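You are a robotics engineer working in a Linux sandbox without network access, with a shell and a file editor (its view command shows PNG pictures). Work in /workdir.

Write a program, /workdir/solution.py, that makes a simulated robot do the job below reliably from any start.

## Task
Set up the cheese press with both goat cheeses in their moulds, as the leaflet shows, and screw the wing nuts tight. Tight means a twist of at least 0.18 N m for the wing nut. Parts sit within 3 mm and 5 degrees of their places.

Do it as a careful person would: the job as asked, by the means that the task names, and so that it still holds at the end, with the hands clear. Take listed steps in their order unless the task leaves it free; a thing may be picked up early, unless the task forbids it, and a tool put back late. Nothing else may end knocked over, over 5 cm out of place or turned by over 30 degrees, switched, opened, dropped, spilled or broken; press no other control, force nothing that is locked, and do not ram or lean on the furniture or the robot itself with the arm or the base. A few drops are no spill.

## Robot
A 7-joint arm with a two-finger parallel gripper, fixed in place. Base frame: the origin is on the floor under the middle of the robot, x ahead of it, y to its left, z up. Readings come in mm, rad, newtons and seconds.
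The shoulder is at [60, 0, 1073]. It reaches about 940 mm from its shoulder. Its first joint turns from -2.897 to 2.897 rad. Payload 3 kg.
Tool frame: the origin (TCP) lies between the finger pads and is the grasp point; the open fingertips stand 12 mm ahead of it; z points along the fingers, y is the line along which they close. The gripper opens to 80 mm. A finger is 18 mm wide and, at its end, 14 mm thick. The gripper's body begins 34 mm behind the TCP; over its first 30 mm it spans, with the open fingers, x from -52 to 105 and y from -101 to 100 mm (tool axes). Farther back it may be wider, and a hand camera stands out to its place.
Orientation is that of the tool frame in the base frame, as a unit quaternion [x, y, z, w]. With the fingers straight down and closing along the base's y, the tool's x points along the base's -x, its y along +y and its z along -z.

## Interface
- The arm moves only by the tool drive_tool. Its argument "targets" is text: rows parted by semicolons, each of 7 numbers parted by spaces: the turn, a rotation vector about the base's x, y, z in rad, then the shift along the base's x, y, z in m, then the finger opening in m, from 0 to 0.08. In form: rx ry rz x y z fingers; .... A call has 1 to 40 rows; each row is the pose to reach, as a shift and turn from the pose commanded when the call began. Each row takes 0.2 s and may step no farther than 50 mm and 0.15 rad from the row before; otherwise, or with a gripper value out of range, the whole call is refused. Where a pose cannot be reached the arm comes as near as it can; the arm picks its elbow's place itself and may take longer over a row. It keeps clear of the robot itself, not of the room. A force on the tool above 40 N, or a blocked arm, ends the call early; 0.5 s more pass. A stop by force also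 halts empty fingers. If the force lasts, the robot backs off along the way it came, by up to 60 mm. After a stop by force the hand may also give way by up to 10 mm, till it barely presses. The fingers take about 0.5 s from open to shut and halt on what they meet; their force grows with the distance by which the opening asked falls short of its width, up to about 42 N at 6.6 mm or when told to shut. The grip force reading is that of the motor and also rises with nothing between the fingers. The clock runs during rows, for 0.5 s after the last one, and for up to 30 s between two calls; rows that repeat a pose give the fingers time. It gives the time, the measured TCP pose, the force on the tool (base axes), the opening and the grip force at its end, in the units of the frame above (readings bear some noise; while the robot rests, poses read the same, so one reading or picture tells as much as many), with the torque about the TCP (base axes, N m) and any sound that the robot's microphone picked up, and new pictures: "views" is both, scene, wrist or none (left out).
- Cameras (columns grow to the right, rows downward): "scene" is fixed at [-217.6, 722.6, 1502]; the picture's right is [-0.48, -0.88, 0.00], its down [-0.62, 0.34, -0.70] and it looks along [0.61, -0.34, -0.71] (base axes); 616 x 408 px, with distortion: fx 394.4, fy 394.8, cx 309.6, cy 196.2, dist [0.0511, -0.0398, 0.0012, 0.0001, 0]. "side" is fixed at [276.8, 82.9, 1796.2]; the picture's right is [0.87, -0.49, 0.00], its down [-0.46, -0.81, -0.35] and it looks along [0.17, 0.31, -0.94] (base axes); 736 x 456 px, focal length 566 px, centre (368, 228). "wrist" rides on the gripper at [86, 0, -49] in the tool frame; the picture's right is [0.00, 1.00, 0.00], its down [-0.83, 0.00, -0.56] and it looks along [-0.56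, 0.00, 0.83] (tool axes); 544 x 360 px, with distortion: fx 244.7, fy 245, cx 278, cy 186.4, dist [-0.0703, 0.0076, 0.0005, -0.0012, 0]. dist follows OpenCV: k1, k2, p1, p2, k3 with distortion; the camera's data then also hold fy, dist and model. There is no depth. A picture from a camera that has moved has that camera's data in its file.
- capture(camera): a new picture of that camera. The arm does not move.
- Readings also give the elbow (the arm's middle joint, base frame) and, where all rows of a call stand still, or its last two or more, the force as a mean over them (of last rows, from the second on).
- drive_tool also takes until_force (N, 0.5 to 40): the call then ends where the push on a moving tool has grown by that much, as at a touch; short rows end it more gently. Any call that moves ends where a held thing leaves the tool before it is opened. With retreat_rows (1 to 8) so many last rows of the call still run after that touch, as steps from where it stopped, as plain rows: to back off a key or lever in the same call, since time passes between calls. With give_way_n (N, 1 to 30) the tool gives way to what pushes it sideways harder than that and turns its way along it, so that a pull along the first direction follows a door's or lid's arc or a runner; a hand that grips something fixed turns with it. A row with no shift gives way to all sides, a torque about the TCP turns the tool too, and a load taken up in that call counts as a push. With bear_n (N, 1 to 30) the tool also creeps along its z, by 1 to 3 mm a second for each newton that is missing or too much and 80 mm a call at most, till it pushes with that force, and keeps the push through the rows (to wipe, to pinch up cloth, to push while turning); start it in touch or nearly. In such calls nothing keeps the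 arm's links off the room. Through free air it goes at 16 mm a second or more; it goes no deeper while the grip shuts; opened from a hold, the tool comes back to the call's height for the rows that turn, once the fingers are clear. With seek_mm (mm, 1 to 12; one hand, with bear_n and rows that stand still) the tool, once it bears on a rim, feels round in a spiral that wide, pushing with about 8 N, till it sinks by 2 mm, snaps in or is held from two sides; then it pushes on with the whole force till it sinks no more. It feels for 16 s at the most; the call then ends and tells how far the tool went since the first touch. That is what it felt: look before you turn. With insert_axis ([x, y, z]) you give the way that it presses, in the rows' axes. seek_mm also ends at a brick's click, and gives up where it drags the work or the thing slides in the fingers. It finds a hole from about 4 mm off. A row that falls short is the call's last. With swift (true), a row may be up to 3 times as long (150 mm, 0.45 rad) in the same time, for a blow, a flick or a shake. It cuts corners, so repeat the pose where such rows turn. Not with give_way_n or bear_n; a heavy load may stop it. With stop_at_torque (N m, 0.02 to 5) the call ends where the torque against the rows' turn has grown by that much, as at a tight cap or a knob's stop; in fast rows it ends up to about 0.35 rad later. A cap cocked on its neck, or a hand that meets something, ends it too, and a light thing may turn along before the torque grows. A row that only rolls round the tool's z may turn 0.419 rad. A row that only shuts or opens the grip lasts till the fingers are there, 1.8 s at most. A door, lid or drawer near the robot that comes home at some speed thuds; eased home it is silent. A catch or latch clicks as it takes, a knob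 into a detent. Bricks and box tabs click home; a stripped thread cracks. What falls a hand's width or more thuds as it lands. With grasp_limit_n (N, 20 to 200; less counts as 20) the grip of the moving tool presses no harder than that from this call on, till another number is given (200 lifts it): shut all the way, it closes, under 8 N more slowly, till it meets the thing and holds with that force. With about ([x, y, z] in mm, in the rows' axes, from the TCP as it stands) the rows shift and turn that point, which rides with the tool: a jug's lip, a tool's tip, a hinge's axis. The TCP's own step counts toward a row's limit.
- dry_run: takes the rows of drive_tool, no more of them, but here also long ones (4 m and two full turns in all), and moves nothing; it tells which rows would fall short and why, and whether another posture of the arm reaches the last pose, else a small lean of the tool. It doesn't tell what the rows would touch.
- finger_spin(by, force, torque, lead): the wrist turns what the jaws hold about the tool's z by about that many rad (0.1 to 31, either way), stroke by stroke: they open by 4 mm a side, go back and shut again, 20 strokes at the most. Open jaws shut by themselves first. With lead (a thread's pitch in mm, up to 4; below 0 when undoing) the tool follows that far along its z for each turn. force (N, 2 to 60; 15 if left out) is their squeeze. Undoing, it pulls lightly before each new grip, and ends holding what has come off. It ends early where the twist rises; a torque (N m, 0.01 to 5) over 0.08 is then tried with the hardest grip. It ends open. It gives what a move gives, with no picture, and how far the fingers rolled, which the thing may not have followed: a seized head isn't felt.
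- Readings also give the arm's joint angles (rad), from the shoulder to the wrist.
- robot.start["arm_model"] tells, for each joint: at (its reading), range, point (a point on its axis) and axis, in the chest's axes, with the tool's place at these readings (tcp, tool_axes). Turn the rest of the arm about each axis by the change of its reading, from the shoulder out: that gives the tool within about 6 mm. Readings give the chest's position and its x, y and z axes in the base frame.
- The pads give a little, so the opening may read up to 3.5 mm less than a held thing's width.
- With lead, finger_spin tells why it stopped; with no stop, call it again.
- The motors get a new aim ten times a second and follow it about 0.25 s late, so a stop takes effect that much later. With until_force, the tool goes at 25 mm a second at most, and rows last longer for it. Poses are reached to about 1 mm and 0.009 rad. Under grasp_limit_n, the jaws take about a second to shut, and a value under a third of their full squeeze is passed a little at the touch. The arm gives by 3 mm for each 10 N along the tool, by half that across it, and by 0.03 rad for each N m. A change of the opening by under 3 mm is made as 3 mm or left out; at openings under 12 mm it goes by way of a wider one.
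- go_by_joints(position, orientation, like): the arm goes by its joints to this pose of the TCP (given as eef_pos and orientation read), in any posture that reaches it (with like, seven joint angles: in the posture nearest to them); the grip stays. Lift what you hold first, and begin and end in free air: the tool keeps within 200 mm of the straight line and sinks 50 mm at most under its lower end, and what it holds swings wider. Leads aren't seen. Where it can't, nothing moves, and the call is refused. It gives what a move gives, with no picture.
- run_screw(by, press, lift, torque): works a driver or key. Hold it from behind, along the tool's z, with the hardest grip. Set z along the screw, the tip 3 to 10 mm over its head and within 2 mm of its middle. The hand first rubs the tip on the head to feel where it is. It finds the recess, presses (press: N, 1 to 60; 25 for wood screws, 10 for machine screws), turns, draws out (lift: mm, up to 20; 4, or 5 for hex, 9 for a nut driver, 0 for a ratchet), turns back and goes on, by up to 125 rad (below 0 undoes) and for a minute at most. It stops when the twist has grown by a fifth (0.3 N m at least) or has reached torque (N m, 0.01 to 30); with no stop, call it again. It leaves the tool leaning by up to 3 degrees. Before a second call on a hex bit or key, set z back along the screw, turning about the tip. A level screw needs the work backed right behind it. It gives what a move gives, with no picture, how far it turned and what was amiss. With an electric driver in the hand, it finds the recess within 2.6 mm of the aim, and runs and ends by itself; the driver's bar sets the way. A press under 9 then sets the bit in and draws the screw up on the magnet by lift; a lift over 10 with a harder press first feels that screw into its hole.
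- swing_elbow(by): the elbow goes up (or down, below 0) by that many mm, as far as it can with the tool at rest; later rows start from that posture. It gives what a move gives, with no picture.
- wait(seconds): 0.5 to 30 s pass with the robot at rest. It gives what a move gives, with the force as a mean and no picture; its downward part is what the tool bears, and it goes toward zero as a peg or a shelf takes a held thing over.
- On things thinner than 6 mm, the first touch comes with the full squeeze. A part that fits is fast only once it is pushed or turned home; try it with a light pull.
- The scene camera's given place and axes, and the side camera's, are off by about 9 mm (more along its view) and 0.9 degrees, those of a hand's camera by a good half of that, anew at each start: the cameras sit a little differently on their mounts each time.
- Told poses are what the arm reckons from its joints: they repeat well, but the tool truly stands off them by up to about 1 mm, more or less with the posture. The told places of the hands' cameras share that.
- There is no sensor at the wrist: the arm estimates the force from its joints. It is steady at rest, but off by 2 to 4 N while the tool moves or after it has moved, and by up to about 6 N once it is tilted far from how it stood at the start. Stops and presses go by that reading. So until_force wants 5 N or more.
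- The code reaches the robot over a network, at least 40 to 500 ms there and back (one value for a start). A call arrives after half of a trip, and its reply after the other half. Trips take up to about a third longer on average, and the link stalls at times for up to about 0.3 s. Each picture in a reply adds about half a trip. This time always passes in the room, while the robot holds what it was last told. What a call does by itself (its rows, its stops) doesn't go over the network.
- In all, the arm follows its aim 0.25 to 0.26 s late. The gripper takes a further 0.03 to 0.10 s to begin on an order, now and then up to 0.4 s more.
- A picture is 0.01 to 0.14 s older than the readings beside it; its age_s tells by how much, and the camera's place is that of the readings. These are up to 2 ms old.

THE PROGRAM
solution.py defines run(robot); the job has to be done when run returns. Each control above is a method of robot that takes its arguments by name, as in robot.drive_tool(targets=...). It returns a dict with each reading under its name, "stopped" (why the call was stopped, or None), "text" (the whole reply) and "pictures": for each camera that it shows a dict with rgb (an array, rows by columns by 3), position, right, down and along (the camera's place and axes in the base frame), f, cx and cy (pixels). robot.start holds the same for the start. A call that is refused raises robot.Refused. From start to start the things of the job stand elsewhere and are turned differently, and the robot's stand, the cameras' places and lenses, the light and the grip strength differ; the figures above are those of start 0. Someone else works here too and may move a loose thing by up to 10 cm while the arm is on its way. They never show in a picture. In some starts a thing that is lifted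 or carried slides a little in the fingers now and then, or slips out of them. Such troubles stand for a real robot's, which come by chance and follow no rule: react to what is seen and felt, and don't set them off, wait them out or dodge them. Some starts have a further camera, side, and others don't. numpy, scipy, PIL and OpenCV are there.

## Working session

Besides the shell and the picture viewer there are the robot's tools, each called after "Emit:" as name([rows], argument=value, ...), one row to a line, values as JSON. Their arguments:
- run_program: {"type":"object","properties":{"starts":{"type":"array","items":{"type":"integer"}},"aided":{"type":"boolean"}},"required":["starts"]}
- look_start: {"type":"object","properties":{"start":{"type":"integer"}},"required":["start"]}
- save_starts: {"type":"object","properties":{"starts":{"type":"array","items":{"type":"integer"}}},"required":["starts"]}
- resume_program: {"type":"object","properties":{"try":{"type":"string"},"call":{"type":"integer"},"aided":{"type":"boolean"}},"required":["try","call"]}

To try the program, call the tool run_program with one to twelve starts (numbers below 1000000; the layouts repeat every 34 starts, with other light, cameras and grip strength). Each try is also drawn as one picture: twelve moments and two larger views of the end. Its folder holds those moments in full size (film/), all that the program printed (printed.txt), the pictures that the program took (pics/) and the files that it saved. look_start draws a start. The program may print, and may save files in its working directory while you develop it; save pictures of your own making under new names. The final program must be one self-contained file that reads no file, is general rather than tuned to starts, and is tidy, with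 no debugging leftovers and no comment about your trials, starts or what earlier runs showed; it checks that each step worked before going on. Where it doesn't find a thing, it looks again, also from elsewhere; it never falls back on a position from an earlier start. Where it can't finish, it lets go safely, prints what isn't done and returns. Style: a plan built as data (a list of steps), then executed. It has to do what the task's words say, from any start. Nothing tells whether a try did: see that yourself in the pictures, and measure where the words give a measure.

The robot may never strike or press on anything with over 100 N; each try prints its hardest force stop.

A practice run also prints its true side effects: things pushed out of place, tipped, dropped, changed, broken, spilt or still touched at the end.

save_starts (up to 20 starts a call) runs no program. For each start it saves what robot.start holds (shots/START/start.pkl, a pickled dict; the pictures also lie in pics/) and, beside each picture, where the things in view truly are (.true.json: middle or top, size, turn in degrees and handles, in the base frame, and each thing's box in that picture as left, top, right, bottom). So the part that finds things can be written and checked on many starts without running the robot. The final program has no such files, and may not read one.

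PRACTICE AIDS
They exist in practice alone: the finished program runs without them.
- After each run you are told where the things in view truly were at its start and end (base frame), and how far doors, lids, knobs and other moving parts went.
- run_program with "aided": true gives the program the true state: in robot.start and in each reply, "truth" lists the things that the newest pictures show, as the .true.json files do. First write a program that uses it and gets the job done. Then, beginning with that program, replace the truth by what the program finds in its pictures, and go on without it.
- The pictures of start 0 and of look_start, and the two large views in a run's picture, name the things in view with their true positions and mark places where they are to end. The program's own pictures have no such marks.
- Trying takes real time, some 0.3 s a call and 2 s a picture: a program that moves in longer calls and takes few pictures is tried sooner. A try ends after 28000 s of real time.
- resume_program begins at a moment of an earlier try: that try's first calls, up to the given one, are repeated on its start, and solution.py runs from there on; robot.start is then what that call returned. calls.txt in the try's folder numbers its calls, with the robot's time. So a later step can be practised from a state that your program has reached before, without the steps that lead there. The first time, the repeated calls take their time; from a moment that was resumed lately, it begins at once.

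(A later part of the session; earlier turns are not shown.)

```bash
cd /workdir && ls && wc -l src/*.py dev/*.py
```

```text
build.sh
cover.sh
dev
mk.sh
mkfull.sh
pics
runs
shots
solution.py
src
start0
tmp
   153 src/a_geom.py
   213 src/b_view.py
    63 src/c_shapes.py
   159 src/d_find.py
   128 src/e_arm.py
   129 src/f_room.py
   192 src/g_bench.py
    85 src/h_grips.py
   186 src/i_moves.py
    88 src/j_screw.py
   122 src/k_job.py
    43 src/z_run.py
    39 dev/ba.py
    27 dev/collect.py
    25 dev/cover.py
    73 dev/dims.py
    32 dev/dims2.py
    27 dev/exp1.py
    42 dev/exp2.py
    35 dev/exp3.py
    35 dev/exp4.py
    26 dev/exp5.py
    28 dev/exp6.py
    15 dev/exp7.py
    14 dev/exp8.py
    17 dev/full.py
    37 dev/gt.py
    24 dev/handfit.py
    20 dev/lib.py
    37 dev/mock.py
    17 dev/ortho.py
    65 dev/trace.py
  2196 total
```

```bash
cd /workdir && cat src/a_geom.py src/b_view.py src/c_shapes.py
```

```text
from collections import Counter
from itertools import chain, product

import numpy as np
import cv2
from scipy.spatial import ConvexHull
from scipy.spatial.transform import Rotation

X, Y, Z = np.eye(3)


# ---------------------------------------------------------------- poses

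def unit(v):
    return v / np.maximum(np.linalg.norm(v, axis=-1, keepdims=True), 1e-9)


def turn(axis, degrees):
    return cv2.Rodrigues(unit(np.asarray(axis, float)) * np.radians(degrees))[0]


def angle(a, b):
    return np.degrees(np.arccos(np.clip(unit(a) @ unit(b), -1, 1)))


def heading(v):
    return np.degrees(np.arctan2(v[1], v[0]))


def shortest_turn(a, b):
    return turn(np.cross(a, b), angle(a, b))


class Pose:
    """A rigid placement: axes R (as columns) and origin p in mm."""

    def __init__(self, R=np.eye(3), p=(0, 0, 0)):
        self.R, self.p = np.array(R, float), np.array(p, float)

    def __matmul__(self, other):
        return Pose(self.R @ other.R, self(other.p))

    def __call__(self, points):
        return np.asarray(points, float) @ self.R.T + self.p

    def inv(self):
        return Pose(self.R.T, -self.R.T @ self.p)

    def shifted(self, by):
        return Pose(self.R, self.p + by)

    def nudged(self, step):
        """Turned about its origin by step[:3] and shifted by step[3:], in the outer axes."""
        return Pose(Rotation.from_rotvec(step[:3]).as_matrix() @ self.R, self.p + step[3:])

    def step_to(self, other):
        return np.r_[Rotation.from_matrix(other.R @ self.R.T).as_rotvec(), other.p - self.p]

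    def tilt(self):
        return angle(self.R[:, 2], Z)


# ---------------------------------------------------------------- solids

class Convex:
    """The convex hull of some points, as face planes and edges."""

    def __init__(self, points):
        self.corners = np.asarray(points, float)
        hull = ConvexHull(self.corners)
        self.planes = np.unique(hull.equations.round(5), axis=0)
        self.triangles, self.normals = self.corners[hull.simplices], hull.equations[:, :3]
        self.edges = [(*self.corners[np.delete(hull.simplices[i], k)], self.normals[i], self.normals[j])
                      for i, near in enumerate(hull.neighbors) for k, j in enumerate(near)
                      if i < j and self.normals[i] @ self.normals[j] < 0.9999]

    def span(self, points, eye, grow):
        """Where the rays from the points (0) to the eye (1) enter and leave the hull."""
        start = points @ self.planes[:, :3].T + (self.planes[:, 3] - grow)
        rate = self.planes[:, :3] @ eye + (self.planes[:, 3] - grow) - start
        at = -start / np.where(np.abs(rate) < 1e-9, 1e-9, rate)
        return np.where(rate < 0, at, 0).max(1).clip(0), np.where(rate >= 0, at, 1).min(1).clip(None, 1)

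    def distance(self, points):
        return (points @ self.planes[:, :3].T + self.planes[:, 3]).max(-1)


def lathe(profile, at=(0, 0), sides=36):
    a = np.arange(sides) * 2 * np.pi / sides
    even = 2 / (1 + np.cos(np.pi / sides))
    return Convex([(at[0] + r * even * c, at[1] + r * even * s, z)
                   for r, z in profile for c, s in zip(np.cos(a), np.sin(a))])


def cylinder(radius, z0, z1, at=(0, 0), sides=36):
    return lathe([(radius, z0), (radius, z1)], at, sides)


def box(xs, ys, zs):
    return Convex([(x, y, z) for x in xs for y in ys for z in zs])


def slab(length, width, z0, z1, corner=0.0):
    arc = np.radians([0, 30, 60, 90])
    return Convex([(sx * (length / 2 - corner + corner * np.cos(a)), sy * (width / 2 - corner + corner * np.sin(a)), z)
                   for sx in (-1, 1) for sy in (-1, 1) for a in arc for z in (z0, z1)])


class Shape:
    """A union of solids, each a convex body followed by the hollows cut from it."""

    def __init__(self, solids, spacing):
        self.solids = solids
        rows = []
        for owner, solid in enumerate(solids):
            for piece in solid:
                for a, b, n1, n2 in piece.edges:
                    count = max(1, round(np.linalg.norm(b - a) / spacing))
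                    rows += [np.r_[a + (b - a) * (i + 0.5) / count, (b - a) / count, n1, n2, piece is not solid[0], owner]
                             for i in range(count)]
        rows = np.array(rows)
        self.points, self.tangents, self.n1, self.n2 = np.split(rows[:, :12], 4, axis=1)
        self.inner, self.owner = rows[:, 12] > 0, rows[:, 13]
        self.sharp = (self.n1 * self.n2).sum(1) < 0.5
        self.corners = np.vstack([solid[0].corners for solid in solids])
        self.centre = (self.corners.min(0) + self.corners.max(0)) / 2
        self.radius = np.linalg.norm(self.corners - self.centre, axis=1).max()
        cloud = np.random.default_rng(0).uniform(self.corners.min(0), self.corners.max(0), (3000, 3))
        self.core = cloud[self.distance(cloud) < -1][:80]
        self.skin = self.points[~self.inner]

    def distance(self, points):
        return np.min([body.distance(points) for body, *_ in self.solids], axis=0)

    def hides(self, points, eye, slack=0.25):
        hidden = np.zeros(len(points), bool)
        for body, *hollows in self.solids:
            enter, leave = body.span(points, eye, -slack)
            hit = leave > enter
            for hollow in hollows:
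                h_enter, h_leave = hollow.span(points, eye, slack)
                hit &= (h_enter > enter) | (h_leave < leave)
            hidden |= hit
        return hidden

    def contour(self, eye):
        """The indices of the edge points that show from the eye, and which of them lie on an outline."""
        sight = eye - self.points
        front1, front2 = (sight * self.n1).sum(1) > 0, (sight * self.n2).sum(1) > 0
        outline = (front1 != front2) & ~self.inner
        index = np.flatnonzero(outline | (self.sharp & (front1 | self.inner)))
        index = index[~self.hides(self.points[index], eye)]
        return index, outline[index]


# ---------------------------------------------------------------- pictures

NOMINAL_MOUNT = Pose(np.c_[Y, unit(np.array([-0.8269, 0, -0.5623])), unit(np.array([-0.5623, 0, 0.8269]))],
                     (86.0, 0.0, -48.8))
TINT_AXES = np.array([[1, 0, -1], [0.56, -1, 0.44], [0, 1, 0]], np.float32)   # warmth, lack of green, lightness


class Thing:
    """A shape at a pose; quality tells how well the pictures last bore it out."""

    def __init__(self, kind, pose):
        self.kind, self.shape, self.pose = kind, KINDS[kind].shape, pose
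        self.quality = 0.0

    def centre(self):
        return self.pose(self.shape.centre)

    def overlaps(self, other):
        return (other.shape.distance((other.pose.inv() @ self.pose)(self.shape.core)) < -2).mean() > 0.15


class Mount:
    """How the hand camera truly sits, relative to where the robot tells it to be."""

    def __init__(self):
        self.error = Pose()


class View:
    """One picture with its camera."""

    def __init__(self, picture, mount, opening):
        axes = Rotation.from_matrix(np.c_[picture["right"], picture["down"], picture["along"]]).as_matrix()
        self.told, self.mount = Pose(axes, picture["position"]), mount
        self.fingers = [Thing("finger", self.tool() @ Pose(turn(Z, a)) @ Pose(p=Y * opening / 2)) for a in (0, 180)]
        self.focal = np.array([picture["f"], picture.get("fy", picture["f"])])
        self.middle = np.array([picture["cx"], picture["cy"]])
        self.dist = np.array(picture.get("dist", np.zeros(5)), float)
        self.rgb = np.asarray(picture["rgb"], np.float32)
        self.size = np.array(self.rgb.shape[1::-1])
        mix = np.array([[0.3, 0.5, 0.2], [1.0, -1.0, 0.0], [0.4, 0.4, -0.8]], np.float32)
        self.shades = cv2.GaussianBlur(self.rgb @ mix.T, (0, 0), 0.6)
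        self.shades /= cv2.GaussianBlur(self.shades[..., 0], (0, 0), 6)[..., None] * 0.7 + 35
        self.tint = np.log(cv2.GaussianBlur(self.rgb, (0, 0), 0.6) + 10) @ TINT_AXES.T
        self.slopes = [cv2.Scharr(self.shades, cv2.CV_32F, *d, scale=1 / 32) for d in ((1, 0), (0, 1))]

    def pose(self):
        return self.told @ self.mount.error

    def tool(self):
        return self.told @ NOMINAL_MOUNT.inv()

    def project(self, points):
        """Pixels of points in the base frame; those outside the lens's field go far off the picture."""
        q = self.pose().inv()(points)
        a, b = np.moveaxis(q[..., :2] / np.maximum(q[..., 2:], 1e-3), -1, 0)
        k1, k2, p1, p2, k3 = self.dist
        r = a * a + b * b
        near = np.minimum(r, 3.0)
        gain = 1 + near * (k1 + near * (k2 + near * k3))
        uv = np.stack([a * gain + 2 * p1 * a * b + p2 * (r + 2 * a * a),
                       b * gain + 2 * p2 * a * b + p1 * (r + 2 * b * b)], -1) * self.focal + self.middle
        return np.where(r[..., None] < 3.0, uv, -1e4)

    def rays(self, pixels):
        camera = np.array([[self.focal[0], 0, self.middle[0]], [0, self.focal[1], self.middle[1]], [0, 0, 1]])
        flat = cv2.undistortPoints(np.reshape(pixels, (-1, 1, 2)).astype(float), camera, self.dist)[:, 0]
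        return unit(np.c_[flat, np.ones(len(flat))]) @ self.pose().R.T

    def on_level(self, pixels, z):
        rays, eye = self.rays(pixels), self.pose().p
        return eye + rays * ((z - eye[2]) / np.minimum(rays[:, 2:], -1e-3))

    def inside(self, uv, margin=3):
        return ((uv >= margin) & (uv <= self.size - 1 - margin)).all(-1)

    def unobstructed(self, points, others=()):
        """Which points lie in the picture, behind neither the fingers nor the other things."""
        return self.inside(self.project(points)) & unhidden(points, self.pose().p, self.fingers + list(others))

    def cover(self, things):
        """A picture that is 1 where the fingers or the things are."""
        mask = np.zeros(self.rgb.shape[:2], np.uint8)
        for thing in self.fingers + things:
            uv = self.project(thing.pose(thing.shape.points))
            for solid in range(len(thing.shape.solids)):
                spots = uv[(thing.shape.owner == solid) & (uv[:, 0] > -1e3)]
                if len(spots):
                    cv2.fillConvexPoly(mask, cv2.convexHull(spots.round().astype(np.int32)), 1)
        return cv2.dilate(mask, np.ones((3, 3), np.uint8))

    def edge_strength(self, uv, normals):
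        """How steeply the picture changes along the normals, less its change across them."""
        gx, gy = (sample(slope, uv) for slope in self.slopes)
        nx, ny = normals[..., :1], normals[..., 1:]
        across, along = ((gx * nx + gy * ny) ** 2).sum(-1), ((gx * ny - gy * nx) ** 2).sum(-1)
        return np.sqrt(np.maximum(across - along, 0))


def unhidden(points, eye, things):
    """Which points show from the eye past the things."""
    free = np.ones(len(points), bool)
    sight = unit(eye - points)
    for thing in things:
        offset = thing.centre() - points
        near = free & (np.linalg.norm(offset - sight * (offset * sight).sum(1, keepdims=True).clip(0), axis=1)
                       < thing.shape.radius + 2)
        if near.any():
            local = thing.pose.inv()
            free[near] = ~thing.shape.hides(local(points[near]), local(eye), -1.5 if thing.kind == "finger" else 0.3)
    return free


def sample(image, uv):
    uv = np.asarray(uv, np.float32)
    flat = np.zeros((-(-(uv.size // 2) // 1024) * 1024 or 1024, 2), np.float32)
    flat[:uv.size // 2] = uv.reshape(-1, 2)
    values = cv2.remap(image, flat.reshape(-1, 1024, 2), None, cv2.INTER_LINEAR, borderMode=cv2.BORDER_REPLICATE)
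    return values.reshape((-1,) + image.shape[2:])[:uv.size // 2].reshape(uv.shape[:-1] + image.shape[2:])


# ---------------------------------------------------------------- fitting shapes to edges

class Contour:
    """The edges of a thing that show in a view."""

    def __init__(self, thing, view, others):
        shape, pose, eye = thing.shape, thing.pose, view.pose().p
        index, outline = shape.contour(pose.inv()(eye))
        keep = view.unobstructed(pose(shape.points[index]), [o for o in others if o is not thing])
        self.thing, self.view, self.points = thing, view, pose(shape.points[index[keep]])
        self.uv = view.project(self.points)
        tangents = view.project(self.points + shape.tangents[index[keep]] @ pose.R.T) - self.uv
        self.weights = np.linalg.norm(tangents, axis=1).clip(0, 8) * np.where(outline[keep], 1.0, 0.5)
        self.normals = unit(tangents[:, ::-1] * (1, -1))
        self.scale = view.focal[0] / max(np.linalg.norm(thing.centre() - eye), 90)

    def pixels(self, mm):
        return np.clip(mm * self.scale, 1.5, 16)

    def match(self, reach):
        """For each point, the offset to the likeliest edge within reach (pixels), and that edge's clarity."""
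        pitch = 0.5 if reach < 5 else 1.0
        offsets = np.arange(-np.ceil(reach / pitch) - 1, np.ceil(reach / pitch) + 1.5) * pitch
        normals = self.normals[:, None]
        strength = self.view.edge_strength(self.uv[:, None] + offsets[:, None] * normals, normals)
        left, mid, right = strength[:, :-2], strength[:, 1:-1], strength[:, 2:]
        clarity = mid ** 2 / (mid ** 2 + 0.035 ** 2) * ((mid >= left) & (mid > right))
        best = (clarity * mid ** 0.3 * np.exp(-(offsets[1:-1] / reach) ** 2)).argmax(1)[:, None]
        left, mid, right, clarity = (np.take_along_axis(a, best, 1)[:, 0] for a in (left, mid, right, clarity))
        between = (right - left) / np.maximum(2 * (2 * mid - left - right), 1e-9)
        return offsets[1:-1][best[:, 0]] + between.clip(-0.5, 0.5) * pitch, clarity

    def rates(self):
        """Pixels along the normals per step of the thing's pose, and per step of the camera's mount."""
        camera = self.view.pose()
        q = camera.inv()(self.points)
        push = np.c_[self.normals, -(self.normals * q[:, :2]).sum(1) / q[:, 2]] * self.view.focal[0] / q[:, 2:]
        world = push @ camera.R.T
        return (np.c_[np.cross(self.points - self.thing.pose.p, world), world],
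                -np.c_[np.cross(q, push), push] @ np.kron(np.eye(2), self.view.mount.error.R.T))


def fit(things, views, others=(), reaches=(5, 3, 2, 1.4, 1, 1), hold=0.0, mount=None):
    """Move the things (and the mount, if given) till their edges lie on those in the views.

    reaches tells how far off, in mm, an edge is sought in each round; hold ties each pose to where it began."""
    size = 6 * len(things) + 6
    begun = [thing.pose for thing in things]
    levers = np.concatenate([[(0.6 * t.shape.radius) ** 2] * 3 + [1] * 3 for t in things] + [[1000] * 3 + [1] * 3])
    ties = levers * np.concatenate([hold + KINDS[t.kind].flat * np.array([1e3, 1e3, 0, 0, 0, 5]) for t in things]
                                   + [np.zeros(6)])
    for reach in reaches:
        rows, misses, weights, scales = [np.zeros((0, size))], [[]], [[]], [[]]
        for i, thing in enumerate(things):
            for contour in contours(thing, views, others):
                miss, clarity = contour.match(contour.pixels(reach))
                row = np.zeros((len(miss), size))
                row[:, 6 * i:6 * i + 6], by_mount = contour.rates()
                if mount:
                    row[:, -6:] = by_mount
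                rows.append(row)
                misses.append(miss)
                weights.append(clarity * contour.weights)
                scales.append(np.full(len(miss), 0.35 * contour.pixels(reach)))
        rows, misses, weights, scales = (np.concatenate(a) for a in (rows, misses, weights, scales))
        pull = ties * np.concatenate([t.pose.step_to(b) for t, b in zip(things, begun)] + [np.zeros(6)])
        step = np.zeros(size)
        for _ in range(4):
            w = weights / (1 + ((misses - rows @ step) / scales) ** 2)
            step = np.linalg.solve(rows.T @ (rows * w[:, None]) + np.diag(ties + levers), rows.T @ (w * misses) + pull)
        for i, thing in enumerate(things):
            thing.pose = thing.pose.nudged(step[6 * i:6 * i + 6])
        if mount:
            mount.error = mount.error.nudged(step[-6:])


def contours(thing, views, others):
    return [c for c in (Contour(thing, view, others) for view in views) if len(c.points)]


def support(thing, views, others=()):
    """The share of the thing's visible edges that the views show, and the length of these edges in mm."""
    found = total = length = 0.0
    for contour in contours(thing, views, others):
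        reach = contour.pixels(1.1)
        miss, clarity = contour.match(reach)
        found += (contour.weights * np.sqrt(clarity) * np.exp(-(miss / (0.87 * reach)) ** 2)).sum()
        total += contour.weights.sum()
        length += contour.weights.sum() / contour.scale
    return found / max(total, 1.0), length


# ---------------------------------------------------------------- the kit, in mm

TABLE_Z, LOOSE_HEIGHT, LEAFLET_H = 740.0, 70.0, 266.0
BOARD_H, BASE_H, ROD_X, ROD_TOP = 8.0, 14.0, 102.0, 123.5
FLOOR_H, SEAT_X = 2.7, 42.0
THREAD_PITCH = 1.25
MOULD_H, CHEESE_H, FOLLOWER_H, BAR_H = 55.0, 34.0, 40.0, 14.0
SIDES = (-1, 1)
WING = [(9, 2.5), (17.2, 5.3), (23, 15), (22, 23.2), (15.2, 24), (9, 14.5)]


def base_solids():
    plate = Convex(np.vstack([box((-120, 120), (-55, 55), (2, BASE_H - 2)).corners,
                              box((-118, 118), (-53, 53), (0, BASE_H)).corners]))
    rods = [lathe([(3.9, BASE_H), (3.9, ROD_TOP - 2), (2.6, ROD_TOP - 0.5)], (s * ROD_X, 0), 12) for s in SIDES]
    pegs = [lathe([(4, BASE_H), (4, BASE_H + 3.5), (1, BASE_H + 7.5)], (a * x, b * y), 8)
            for a in SIDES for b in SIDES for x, y in ((88, 22), (55, 44))]
    return [[piece] for piece in [plate] + rods + pegs]


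class Kind:
    """A kind of thing: its shape and how to look for it.

    levels: heights over the table at which it stands; sections: heights of its telling cross-sections;
    yaws: its headings; tumbles: the tilts at which it may lie when it is not upright."""

    def __init__(self, solids, spacing, levels=(0, BOARD_H), sections=(), yaws=(0,), tumbles=()):
        self.shape = Shape(solids, spacing)
        self.levels, self.sections, self.yaws, self.tumbles = levels, sections, yaws, tumbles
        self.flat = len(levels) == 1


KINDS = {
    "finger": Kind([[box((-9, 9), (0, 14), (-8, 12))],
                    [Convex([(x, y, z) for x in (-10.5, 10.5)
                             for y, z in ((4, -8), (16, -8), (26, -30), (26, -42), (0, -42), (0, -30))])]], 5),
    "base": Kind(base_solids(), 4, (0,), (11,), range(0, 180, 5)),
    "leaflet": Kind([[Convex([(x, y, z) for x in (-210, 210)
                              for y, z in ((0, 1.5), (3, 0), (146, LEAFLET_H), (149, LEAFLET_H - 1.5))])]],
                    12, (0,), (3, 25, 60), range(-45, 46, 3)),
    "mould board": Kind([[box((-130, 130), (-125, 125), (0, BOARD_H))]]
                        + [[box((s * 70 - 5, s * 70 + 5), (75, 115), (BOARD_H, 16))] for s in SIDES],
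                        6, (0,), (7,), range(-44, 45, 4)),
    "curd board": Kind([[box((-95, 95), (-115, 115), (0, BOARD_H))]], 6, (0,), (7,), range(-44, 45, 4)),
    "pan": Kind([[slab(166, 78, 0, 18, 4), slab(162, 74, FLOOR_H, 18, 2)]]
                + [[cylinder(31.2, FLOOR_H, 10, (s * SEAT_X, 0)), lathe([(30.2, FLOOR_H), (30.9, 10)], (s * SEAT_X, 0))]
                   for s in SIDES], 4, sections=(17,), yaws=range(0, 180, 6)),
    "mould": Kind([[lathe([(26.5, 0), (28.1, 2), (28.1, MOULD_H)]), cylinder(25, 4.5, MOULD_H)]],
                  4, sections=(54,), tumbles=(90,)),
    "cheese": Kind([[lathe([(20, 0), (22.1, 0.9), (23, 3), (23, CHEESE_H - 3), (22.1, CHEESE_H - 0.9), (20, CHEESE_H)])]],
                   4, sections=(31,), tumbles=(90,)),
    "bar": Kind([[box((-118, 118), (-15, 15), (0, BAR_H))]
                 + [cylinder(4.75, 0, BAR_H, (s * ROD_X, 0), 16) for s in SIDES]],
                4, (0, BOARD_H, 16), (13,), range(0, 180, 4)),
    "follower": Kind([[lathe([(22.8, 0), (24.1, 1.8), (24.1, 9.3)])],
                      [lathe([(11, 9.3), (11, FOLLOWER_H - 1.5), (9.5, FOLLOWER_H)], sides=24)]],
                     3, sections=(8, 38), tumbles=(112,)),
    "nut": Kind([[cylinder(9.4, 0, 13.2, sides=20), cylinder(4.4, 0, 13.2, sides=12)]]
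                + [[Convex([(s * x, y, z) for x, z in WING for y in (-1.9, 1.9)])] for s in SIDES],
                2, tumbles=(0, 90, 125, 165)),
}
```

```bash
cd /workdir && cat src/d_find.py src/e_arm.py src/f_room.py
```

```text
# ---------------------------------------------------------------- finding things

class Palette:
    """The colours of the materials, as mean and spread of the tint, taken relative to the green of the base."""
    TINTS = {
        "table": ((0.71, 0.213, 0.22), (0.07, 0.02, 0.2)),
        "base": ((0.02, 0.0, 0.0), (0.16, 0.07, 0.4)),
        "board": ((0.03, 0.223, 0.0), (0.06, 0.02, 0.25)),
        "leaflet": ((0.29, 0.227, 0.6), (0.06, 0.025, 0.22)),
        "pan": ((0.235, 0.243, 0.2), (0.055, 0.02, 0.35)),
        "mould": ((0.165, 0.235, 0.4), (0.055, 0.02, 0.4)),
        "cheese": ((0.39, 0.206, 0.68), (0.085, 0.022, 0.27)),
        "follower": ((0.78, 0.221, 0.4), (0.1, 0.02, 0.24)),
        "bar": ((0.87, 0.246, 0.05), (0.09, 0.022, 0.24)),
        "nut": ((1.25, 0.04, 0.0), (0.3, 0.09, 0.5)),
    }

    def __init__(self):
        self.green, self.tints = np.array([-0.28, -0.245, 4.67]), dict(self.TINTS)

    def adapt(self, base, views):
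        """Take the light's colour from the base, and the table's colour from the strip before it."""
        def tint(xs, ys, z):
            points = base.pose([(x, y, z) for x in np.linspace(*xs, 15) for y in np.linspace(*ys, 6)])
            return np.median(np.vstack([sample(v.tint, v.project(points[v.unobstructed(points)])) for v in views]), 0)
        self.green = tint((-80, 80), (-40, 40), BASE_H)
        self.tints["table"] = (tint((-250, 250), (-170, -100), 0) - self.green, self.TINTS["table"][1])

    def share(self, kind, tint):
        """How likely the tints are those of that kind of thing rather than of what it lies on."""
        def closeness(name):
            mean, spread = self.tints[name]
            return np.exp(-0.5 * np.square((tint - np.float32(self.green + mean)) / np.float32(spread)).sum(-1))
        material = kind.split()[-1]
        return closeness(material) / (sum(closeness(name) for name in {material, "table", "board"}) + 0.04)

    def match(self, thing, views, others):
        """The mean share of the thing's own colour over what the views show of it."""
        points = thing.pose(thing.shape.core)
        others = [o for o in others if o is not thing]
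        tints = [sample(v.tint, v.project(points[v.unobstructed(points, others)])) for v in views]
        shares = self.share(thing.kind, np.vstack(tints + [np.zeros((0, 3))]))
        return shares.mean() if len(shares) else 0.0


class Search:
    """Looks for one kind of thing within reach (along x and y) of a pose on the table."""
    CELL = 3.0

    def __init__(self, kind, views, others, palette, middle, reach):
        self.kind, self.views, self.others, self.palette, self.middle = kind, views, list(others), palette, middle
        self.grid = np.moveaxis(np.mgrid[-reach[0]:reach[0]:self.CELL, -reach[1]:reach[1]:self.CELL, :1], 0, -1)[:, :, 0]
        tall = [o for o in others if "board" not in o.kind or "board" in kind]
        frees = [1.0 - view.cover(tall) for view in views]
        self.votes = [np.float32(np.dstack([palette.share(kind, v.tint) * free, free])) for v, free in zip(views, frees)]

    def overhead(self, z):
        """What the views agree on at that height: the share of the colour, and the edges' doubled direction."""
        total = np.zeros(self.grid.shape[:2] + (4,), np.float32)
        points = self.middle(self.grid + Z * z)
        for view, vote in zip(self.views, self.votes):
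            uv = view.project(points)
            seen, shades = sample(vote, uv) * view.inside(uv)[..., None], sample(view.shades, uv)
            gx, gy = (cv2.Scharr(shades, cv2.CV_32F, *d, scale=1 / 32) for d in ((0, 1), (1, 0)))
            xx, yy, xy = (cv2.transform(a * b, np.ones((1, 3))) for a, b in ((gx, gx), (gy, gy), (gx, gy)))
            gain = seen[..., 1] / (xx + yy + 0.05 ** 2)
            total += np.dstack([seen, (xx - yy) * gain, 2 * xy * gain])
        return [total[..., i] / (total[..., 1] + 0.5) for i in (0, 2, 3)]

    def peaks(self, score, least):
        found = np.argwhere((score == cv2.dilate(score, np.ones((9, 9)))) & (score > max(least, 0.12 * score.max())))
        return sorted(map(tuple, found), key=lambda peak: -score[peak])[:6]

    def upright(self):
        """Groups of poses to start from, around the places where the shape's cross-sections match."""
        kind = KINDS[self.kind]
        half = int(min(kind.shape.radius * 1.2 + 15, 230) / self.CELL)
        patch = np.moveaxis(np.mgrid[-half:half + 1, -half:half + 1, :1], 0, -1).reshape(-1, 3) * self.CELL
        scores = np.zeros((len(kind.levels), len(kind.yaws)) + self.grid.shape[:2], np.float32)
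        for z in kind.sections:
            layers = [self.overhead(level + z) for level in kind.levels]
            section = np.float32(kind.shape.distance(patch + Z * z)).reshape(2 * half + 1, -1)
            for i, yaw in enumerate(kind.yaws):
                distance = cv2.warpAffine(section, cv2.getRotationMatrix2D((half, half), yaw, 1), section.shape,
                                          borderValue=99)
                nx, ny = np.gradient(distance.clip(None, 20), self.CELL)
                inside, ring = distance < self.CELL / 2, (distance > 4) & (distance < 14)
                band = np.exp(-0.5 * (distance / 2.5) ** 2)
                band /= (band * (nx * nx + ny * ny)).sum()
                kernels = inside / inside.sum() - 0.5 * ring / ring.sum(), band * (nx * nx - ny * ny), band * 2 * nx * ny
                for j, layer in enumerate(layers):
                    colour, a, b = (cv2.filter2D(image, -1, kernel, borderType=cv2.BORDER_CONSTANT)
                                    for image, kernel in zip(layer, kernels))
                    scores[j, i] += colour.clip(0) * (a + b + 0.03).clip(0)
        for x, y in self.peaks(scores.max((0, 1)), 0.01):
            j, i = np.unravel_index(scores[..., x, y].argmax(), scores.shape[:2])
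            pose = self.middle @ Pose(turn(Z, kind.yaws[i]), self.grid[x, y] + Z * kind.levels[j])
            yield leanings(self.kind, pose)

    def tumbled(self):
        """Groups of poses to start from, in all attitudes, around the patches of the thing's colour."""
        shape = KINDS[self.kind].shape
        height = BOARD_H / 2 + 0.4 * shape.radius
        patches = cv2.GaussianBlur(self.overhead(height)[0], (0, 0), 0.45 * shape.radius / self.CELL)
        for peak in self.peaks(patches, 0.12):
            yield attitudes(self.kind, self.middle(self.grid[peak] + Z * height))

    def find(self, count):
        """Up to so many things that the views bear out."""
        kind, found = KINDS[self.kind], []
        for groups, reach in [(self.upright, max(5, kind.shape.radius / 22))] * bool(kind.sections) + [(self.tumbled, 9)] * bool(kind.tumbles):
            for poses in groups():
                centre = poses[0](kind.shape.centre)
                if any(np.linalg.norm(t.centre() - centre) < 0.7 * kind.shape.radius for t in found):
                    continue
                thing = best_fit(self.kind, poses, self.views, self.others + found, self.palette, reach)
                if thing.quality > 0.3 and not any(thing.overlaps(o) for o in self.others + found):
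                    found = sorted(found + [thing], key=lambda t: -t.quality)[:count]
                if len(found) == count and found[-1].quality > 0.42:
                    return found
        return found


def leanings(kind, pose):
    """The pose, and others near it: slid along its length, or leaning as on a board's edge."""
    length, width, height = KINDS[kind].shape.corners.max(0)
    top = Pose(p=Z * height)
    slides = [Pose(p=X * k * length / 14) for k in (-3, -2, -1, 1, 2, 3) if length > 90]
    leans = [top @ Pose(turn(X, 220 * i / width) @ turn(Y, 260 * j / length)) @ top.inv()
             for i in range(-2, 3) for j in range(-2, 3) if 0 < i * i + j * j < 8 and not KINDS[kind].flat]
    return [pose] + [pose @ change for change in slides + leans]


def attitudes(kind, centre):
    """Poses in all the ways in which a thing may lie with its middle there."""
    turns = [turn(Z, yaw) @ turn(X, tilt) for tilt in KINDS[kind].tumbles for yaw in range(0, 360 if tilt else 180, 30)]
    return [Pose(R, centre - R @ KINDS[kind].shape.centre) for R in turns]


def best_views(thing, views, count=5):
    """The views that show most of the thing, from nearest."""
    points = thing.pose(thing.shape.core)
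    worth = [v.unobstructed(points).mean() / np.linalg.norm(v.pose().p - thing.centre()) for v in views]
    return [views[i] for i in np.argsort(worth)[::-1][:count] if worth[i] > 0.25 * max(worth)]


def best_fit(kind, poses, views, others, palette, reach=5):
    """The thing, fitted from each of the poses, at the one whose edges and colour the views bear out best."""
    trials = [Thing(kind, pose) for pose in poses]
    views = best_views(trials[0], views)
    for reaches, keep in (((reach, 0.75 * reach, 3.5), 6), ((3.5, 3, 2, 1.4, 1, 1), 1)):
        for thing in trials:
            fit([thing], views, others, reaches)
            thing.edges,thing.colour=support(thing, views, others)[0],palette.match(thing, views, others)
            thing.quality = thing.edges * min(1, thing.colour / 0.5) ** 0.5
        trials = sorted(trials, key=lambda thing: -thing.quality)[:keep]
    return trials[0]


# ---------------------------------------------------------------- the arm

DOWN = np.diag([-1.0, 1.0, -1.0])
OPEN, RELEASE = 80.0, 9.0


class Setback(Exception):
    """A step did not go as it should; the text says what was seen or felt."""


class Kinematics:
    """Works out joint angles for many tool poses at once."""

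    def __init__(self, start):
        model = start["arm_model"]
        chest = Pose(np.transpose(start["chest axes"]), start["chest position"])
        self.at, self.range = np.array(model["at"]), np.array(model["range"])
        self.points, self.axes = chest(model["point"]), unit(np.array(model["axis"])) @ chest.R.T
        self.tool = Pose(Rotation.from_quat(start["orientation"]).as_matrix(), start["eef_pos"])
        self.shoulder = self.points[0]

    def chain(self, q):
        R, p = np.tile(np.eye(3), (len(q), 1, 1)), np.zeros((len(q), 3))
        axes, points = [], []
        for axis, point, change in zip(self.axes, self.points, (q - self.at).T):
            axes.append(R @ axis)
            points.append(R @ point + p)
            R = R @ Rotation.from_rotvec(change[:, None] * axis).as_matrix()
            p = points[-1] - R @ point
        return R @ self.tool.R, R @ self.tool.p + p, np.stack(axes, 1), np.stack(points, 1)

    def azimuth(self, p):
        return heading((p - self.shoulder).T)

    def upright_at(self, p, yaw=0.0):
        """Fingers straight down at p, with the camera toward the robot when yaw is 0."""
        return Pose(turn(Z, self.azimuth(np.asarray(p)) + yaw) @ DOWN, p)

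    def solve(self, poses):
        """Joint angles with the elbow up, and how far they stay from their stops (below 0: out of reach)."""
        goal_R, goal_p = np.array([pose.R for pose in poses]), np.array([pose.p for pose in poses])
        q = np.tile([0.0, 0.5, 0.0, 1.8, 0.0, 0.85, 0.0], (len(poses), 1))
        q[:, 0] = np.radians(self.azimuth(goal_p))
        low, high = self.range.T.copy()
        low[3], middle = 0.5, self.range[6].mean()
        for i in range(24):
            R, p, axes, points = self.chain(q)
            miss = np.c_[(goal_p - p) / 400, Rotation.from_matrix(goal_R @ R.transpose(0, 2, 1)).as_rotvec()]
            if i == 0:
                spin = goal_R.transpose(0, 2, 1) @ R
                q[:, 6] -= np.arctan2(spin[:, 1, 0] - spin[:, 0, 1], spin[:, 0, 0] + spin[:, 1, 1])
                continue
            rates = np.concatenate([np.cross(axes, p[:, None] - points) / 400, axes], 2)
            rates[:, 2] = 0
            step = rates @ np.linalg.solve(rates.transpose(0, 2, 1) @ rates + 0.05 * 0.7 ** i * np.eye(6), miss[..., None])
            q[:, :6] = (q[:, :6] + step[:, :6, 0].clip(-0.4, 0.4)).clip(low[:6], high[:6])
            q[:, 6] = (q[:, 6] + step[:, 6, 0] - middle + np.pi) % (2 * np.pi) + middle - np.pi
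        error = np.linalg.norm(miss, axis=1)
        return q, np.where(error < 0.002, np.minimum(q - low, high - q).min(1), -error - 0.1)


class Hand:
    """Drives the tool and keeps its latest readings."""

    def __init__(self, robot):
        self.robot, self.arm, self.mount = robot, Kinematics(robot.start), Mount()
        self.opening, self.bias = OPEN, Pose()
        self.read(robot.start)

    def read(self, reply):
        self.reply, self.view = reply, None
        told = Pose(Rotation.from_quat(reply["orientation"]).as_matrix(), reply["eef_pos"])
        self.pose = Pose(self.bias.R @ told.R, told.p + self.bias.p)
        self.width, self.twist = reply["grip_width"], -float(self.pose.R[:, 2] @ reply["moment"])
        self.joints = np.array(reply["joint angles"])
        if "wrist" in (reply.get("pictures") or {}):
            self.see(reply["pictures"]["wrist"])

    def see(self, picture):
        """The camera's told place is finer than the tool's, so it also corrects the latter."""
        self.view = View(picture, self.mount, self.width)
        seen = self.view.tool()
        self.bias = self.bias.nudged(0.5 * self.pose.step_to(seen))
        self.pose = seen
        return self.view

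    def look(self):
        return self.view or self.see(self.robot.capture(camera="wrist")["pictures"]["wrist"])

    def drive(self, poses, openings=None, origin=None, **options):
        """Run through the poses, one a row, and tell why the robot stopped early, if it did.

        origin is the pose last asked for, where a load keeps the tool off it."""
        openings = [self.opening] * len(poses) if openings is None else openings
        for first in range(0, len(poses), 40):
            start = origin if origin and not first else self.pose
            rows = [np.r_[start.step_to(pose) * (1, 1, 1, 1e-3, 1e-3, 1e-3), opening / 1000]
                    for pose, opening in zip(poses[first:first + 40], openings[first:])]
            extra = {k: v for k, v in options.items() if k != "views" or first + 40 >= len(poses)}
            self.read(self.robot.drive_tool(targets=";".join(" ".join(f"{v:.6f}" for v in row) for row in rows), **extra))
            self.opening = openings[first + len(rows) - 1]
            if self.reply["stopped"]:
                break
        return self.reply["stopped"]

    def line(self, goal, pace=30.0, settle=1, **options):
        return self.drive(between(self.pose, goal, pace) + [goal] * settle, **options)

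    def grip(self, opening, rows=2, **options):
        return self.drive([self.pose] * rows, [float(np.clip(opening, 0, OPEN))] * rows, **options)


def between(a, b, pace=30.0, twist=None, ease=False):
    """Poses along the straight way from a to b; twist is the roll about the tool's z, in degrees."""
    swing = shortest_turn(a.R[:, 2], b.R[:, 2])
    rest = (swing @ a.R).T @ b.R
    roll = heading(rest[:, 0])
    if twist is not None:
        roll += 360 * round((twist - roll) / 360)
    swing = Rotation.from_matrix(swing).as_rotvec()
    count = max(np.linalg.norm(b.p - a.p) / pace, np.hypot(np.linalg.norm(swing), np.radians(roll)) / 0.13, 1)
    speeds = np.ones(int(np.ceil(count)))
    if ease and count > 2:
        speeds = np.r_[0.4, speeds, 0.4]
    return [Pose(Rotation.from_rotvec(swing * t).as_matrix() @ a.R @ turn(Z, roll * t), a.p + (b.p - a.p) * t)
            for t in np.cumsum(speeds) / speeds.sum()]


# ---------------------------------------------------------------- keeping clear

def shell(front, back, spacing):
    """Points on the skin of a block between two rectangles, each given as (x0, x1, y0, y1, z)."""
    front, back = np.array(front, float), np.array(back, float)
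    depths = np.linspace(0, 1, int(abs(back[4] - front[4]) / spacing) + 2)
    points = []
    for t in depths:
        x0, x1, y0, y1, z = front + (back - front) * t
        points += [(x, y, z) for x in np.linspace(x0, x1, int((x1 - x0) / spacing) + 2)
                   for y in np.linspace(y0, y1, int((y1 - y0) / spacing) + 2)
                   if t in (0, 1) or x in (x0, x1) or y in (y0, y1)]
    return np.array(points)


FINGER_SKIN = np.vstack([shell((-9, 9, 0, 14, 12), (-9, 9, 0, 15, -6), 5),
                         shell((-10, 10, 4, 16, -8), (-10.5, 10.5, 2, 26, -34), 8)])
BODY_SKIN = np.vstack([shell((-20, 20, -101, 101, -34), (-31, 31, -102, 102, -100), 11),
                       shell((-52, -20, -17, 17, -40), (-52, -20, -17, 17, -85), 11),
                       shell((-34, 34, -102, 102, -105), (-45, 45, -95, 95, -150), 25),
                       shell((-45, 45, -45, 45, -105), (-55, 55, -55, 55, -260), 30),
                       NOMINAL_MOUNT(shell((-14, 14, -14, 14, 1), (-14, 14, -14, 14, -27), 10)),
                       np.linspace((86, 0, -58), (30, 0, -88), 8)])
BALL = unit(np.array([(x, y, z) for x in (-1, 0, 1) for y in (-1, 0, 1) for z in (-1, 0) if x or y or z], float))


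def placed(points, poses):
    return points @ np.array([pose.R.T for pose in poses]) + np.array([pose.p for pose in poses])[:, None]


def column(body, pose, xy, grow):
    """The heights at which upright lines through xy enter and leave a convex body."""
    normals = body.planes[:, :3] @ pose.R.T
    rest = xy @ normals[:, :2].T + (body.planes[:, 3] - normals @ pose.p - grow)
    level = -rest / np.where(np.abs(normals[:, 2]) < 1e-6, 1e-6, normals[:, 2])
    roof = normals[:, 2] > -1e-6
    return level[..., ~roof].max(-1), level[..., roof].min(-1)


def finger_points(poses, opening):
    """Points on both fingers at each pose, for one opening or one for each."""
    skin = FINGER_SKIN + Y * np.reshape(opening, (-1, 1, 1)) / 2
    return placed(np.concatenate([skin, skin * (1, -1, 1)], 1), poses)


class Relief:
    """The height of everything on the table. What is clear of it may also rise or sink there straight.

    unknown is how high things may stand that are not among those given."""
    CELL = 1.5
    MARGINS = np.array([0, 1.5, 3, 4.5, 6, 9, 12, 18])

    def __init__(self, things, table_z, unknown=0.0):
        self.table_z = table_z
        corners = np.vstack([[(600, 0, 0)]] + [t.pose(t.shape.corners) for t in things])[:, :2]
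        self.origin = corners.min(0) - 30
        top = np.full(((corners.max(0) + 30 - self.origin) / self.CELL).astype(int), table_z + unknown, np.float32)
        for thing in things:
            for body, *hollows in thing.shape.solids:
                cells = ((thing.pose(body.corners)[:, :2] - self.origin) / self.CELL).astype(int)
                window = tuple(slice(a, b + 2) for a, b in zip(cells.min(0), cells.max(0)))
                xy = np.moveaxis(np.mgrid[window], 0, -1) * self.CELL + self.origin
                low, high = column(body, thing.pose, xy, 0.3)
                for hollow in hollows:
                    floor, roof = column(hollow, thing.pose, xy, 0.3)
                    high = np.where((roof >= high - 0.01) & (hollow.distance(
                        thing.pose.inv()(np.dstack([xy, high - 3]))) < -0.5), floor, high)
                top[window] = np.maximum(top[window], np.where(high > low, high - 0.3, 0))
        discs = [cv2.getStructuringElement(cv2.MORPH_ELLIPSE, (2 * round(m / self.CELL) + 1,) * 2) for m in self.MARGINS]
        self.tops = np.stack([cv2.dilate(top, disc) for disc in discs], -1)

    def heights(self, points):
        cells = np.rint((points[..., :2] - self.origin) / self.CELL).astype(int).clip(0, np.array(self.tops.shape[:2]) - 1)
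        return self.tops[cells[..., 0], cells[..., 1]]

    def room(self, points, above=np.inf):
        """For each set of points, the widest margin that it keeps (-1 if none); upward, no more than above."""
        gaps = (points[..., 2:] - self.heights(points)).min(-2)
        return np.r_[-1, self.MARGINS][(gaps >= np.minimum(self.MARGINS, above).clip(0.7)).sum(-1)]

    def finger_room(self, poses, opening, above=1.0):
        return self.room(finger_points(poses, opening), above)

    def shortfall(self, points, margin=1):
        """For each set of points, how far it must rise to just touch the heights widened by MARGINS[margin]."""
        return (self.heights(points)[..., margin] - points[..., 2]).max(-1)

    def arm_room(self, arm, poses):
        """Joint angles for the poses, their distance from the stops, and the margin kept by hand and forearm."""
        joints, slack = arm.solve(poses)
        points = arm.chain(joints)[3]
        links = [points[:, 4:5] + (points[:, 3:4] - points[:, 4:5]) * t + BALL * 85 for t in (0, 0.3, 0.6)]
        return joints, slack, self.room(np.concatenate([placed(BODY_SKIN, poses)] + links, 1))


def route(hand, goal, relief, load=None, pace=38.0):
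    """Poses that take the tool up, across and down to the goal, clear of everything; load: points it carries."""
    here = hand.pose
    change = np.degrees(hand.arm.solve([goal])[0][0] - hand.joints)
    twist = change[6] - change[0] - change[2]
    inward = unit((hand.arm.shoulder - (here.p + goal.p) / 2) * (1, 1, 0))
    lowest = max(here.p[2], goal.p[2])
    far = np.linalg.norm((goal.p - here.p)[:2]) > 100
    for rise, detour in sorted(((r, d) for r in (0, 15, 30, 50, 75, 100, 130, 170, 230, 300) for d in (0, 80, 160, -100)),
                               key=lambda way: way[0] + abs(way[1])):
        top, over = (pose.shifted(Z * (lowest + rise - pose.p[2])) for pose in (here, goal))
        across = between(top, over, pace, twist, ease=True)
        bows = np.sin(np.linspace(0, np.pi, len(across) + 1)[1:]) * min(abs(detour), 8 * len(across)) * np.sign(detour)
        across = [pose.shifted(inward * bow) for pose, bow in zip(across, bows)]
        fine = [step for a, b in zip([top] + across, across) for step in between(a, b, 13)]
        points = finger_points(fine, hand.opening)
        if load is not None:
            points = np.concatenate([points, placed(load, fine)], 1)
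        if relief.room(points).min() < 12 or (far and points[..., 2].min() < relief.table_z + LOOSE_HEIGHT):
            continue
        joints, slack, room = relief.arm_room(hand.arm, fine)
        if slack.min() > 0.02 and room.min() >= 12 and np.abs(np.diff(joints, axis=0)).max(initial=0) < 1:
            up = between(here, top, pace, ease=True) if top.p[2] - here.p[2] > 1 else []
            down = between(over, goal, pace, ease=True) if over.p[2] - goal.p[2] > 1 else []
            return up + across + down
    return None


def viewpoint(arm, target, distance, yaw, lean):
    """The tool pose that aims the camera at the target; lean tips the fingers away from the robot."""
    R = turn(Z, arm.azimuth(target)) @ turn(Y, -lean) @ turn(Z, yaw) @ DOWN
    return Pose(R, target - R @ NOMINAL_MOUNT(Z * distance))
```

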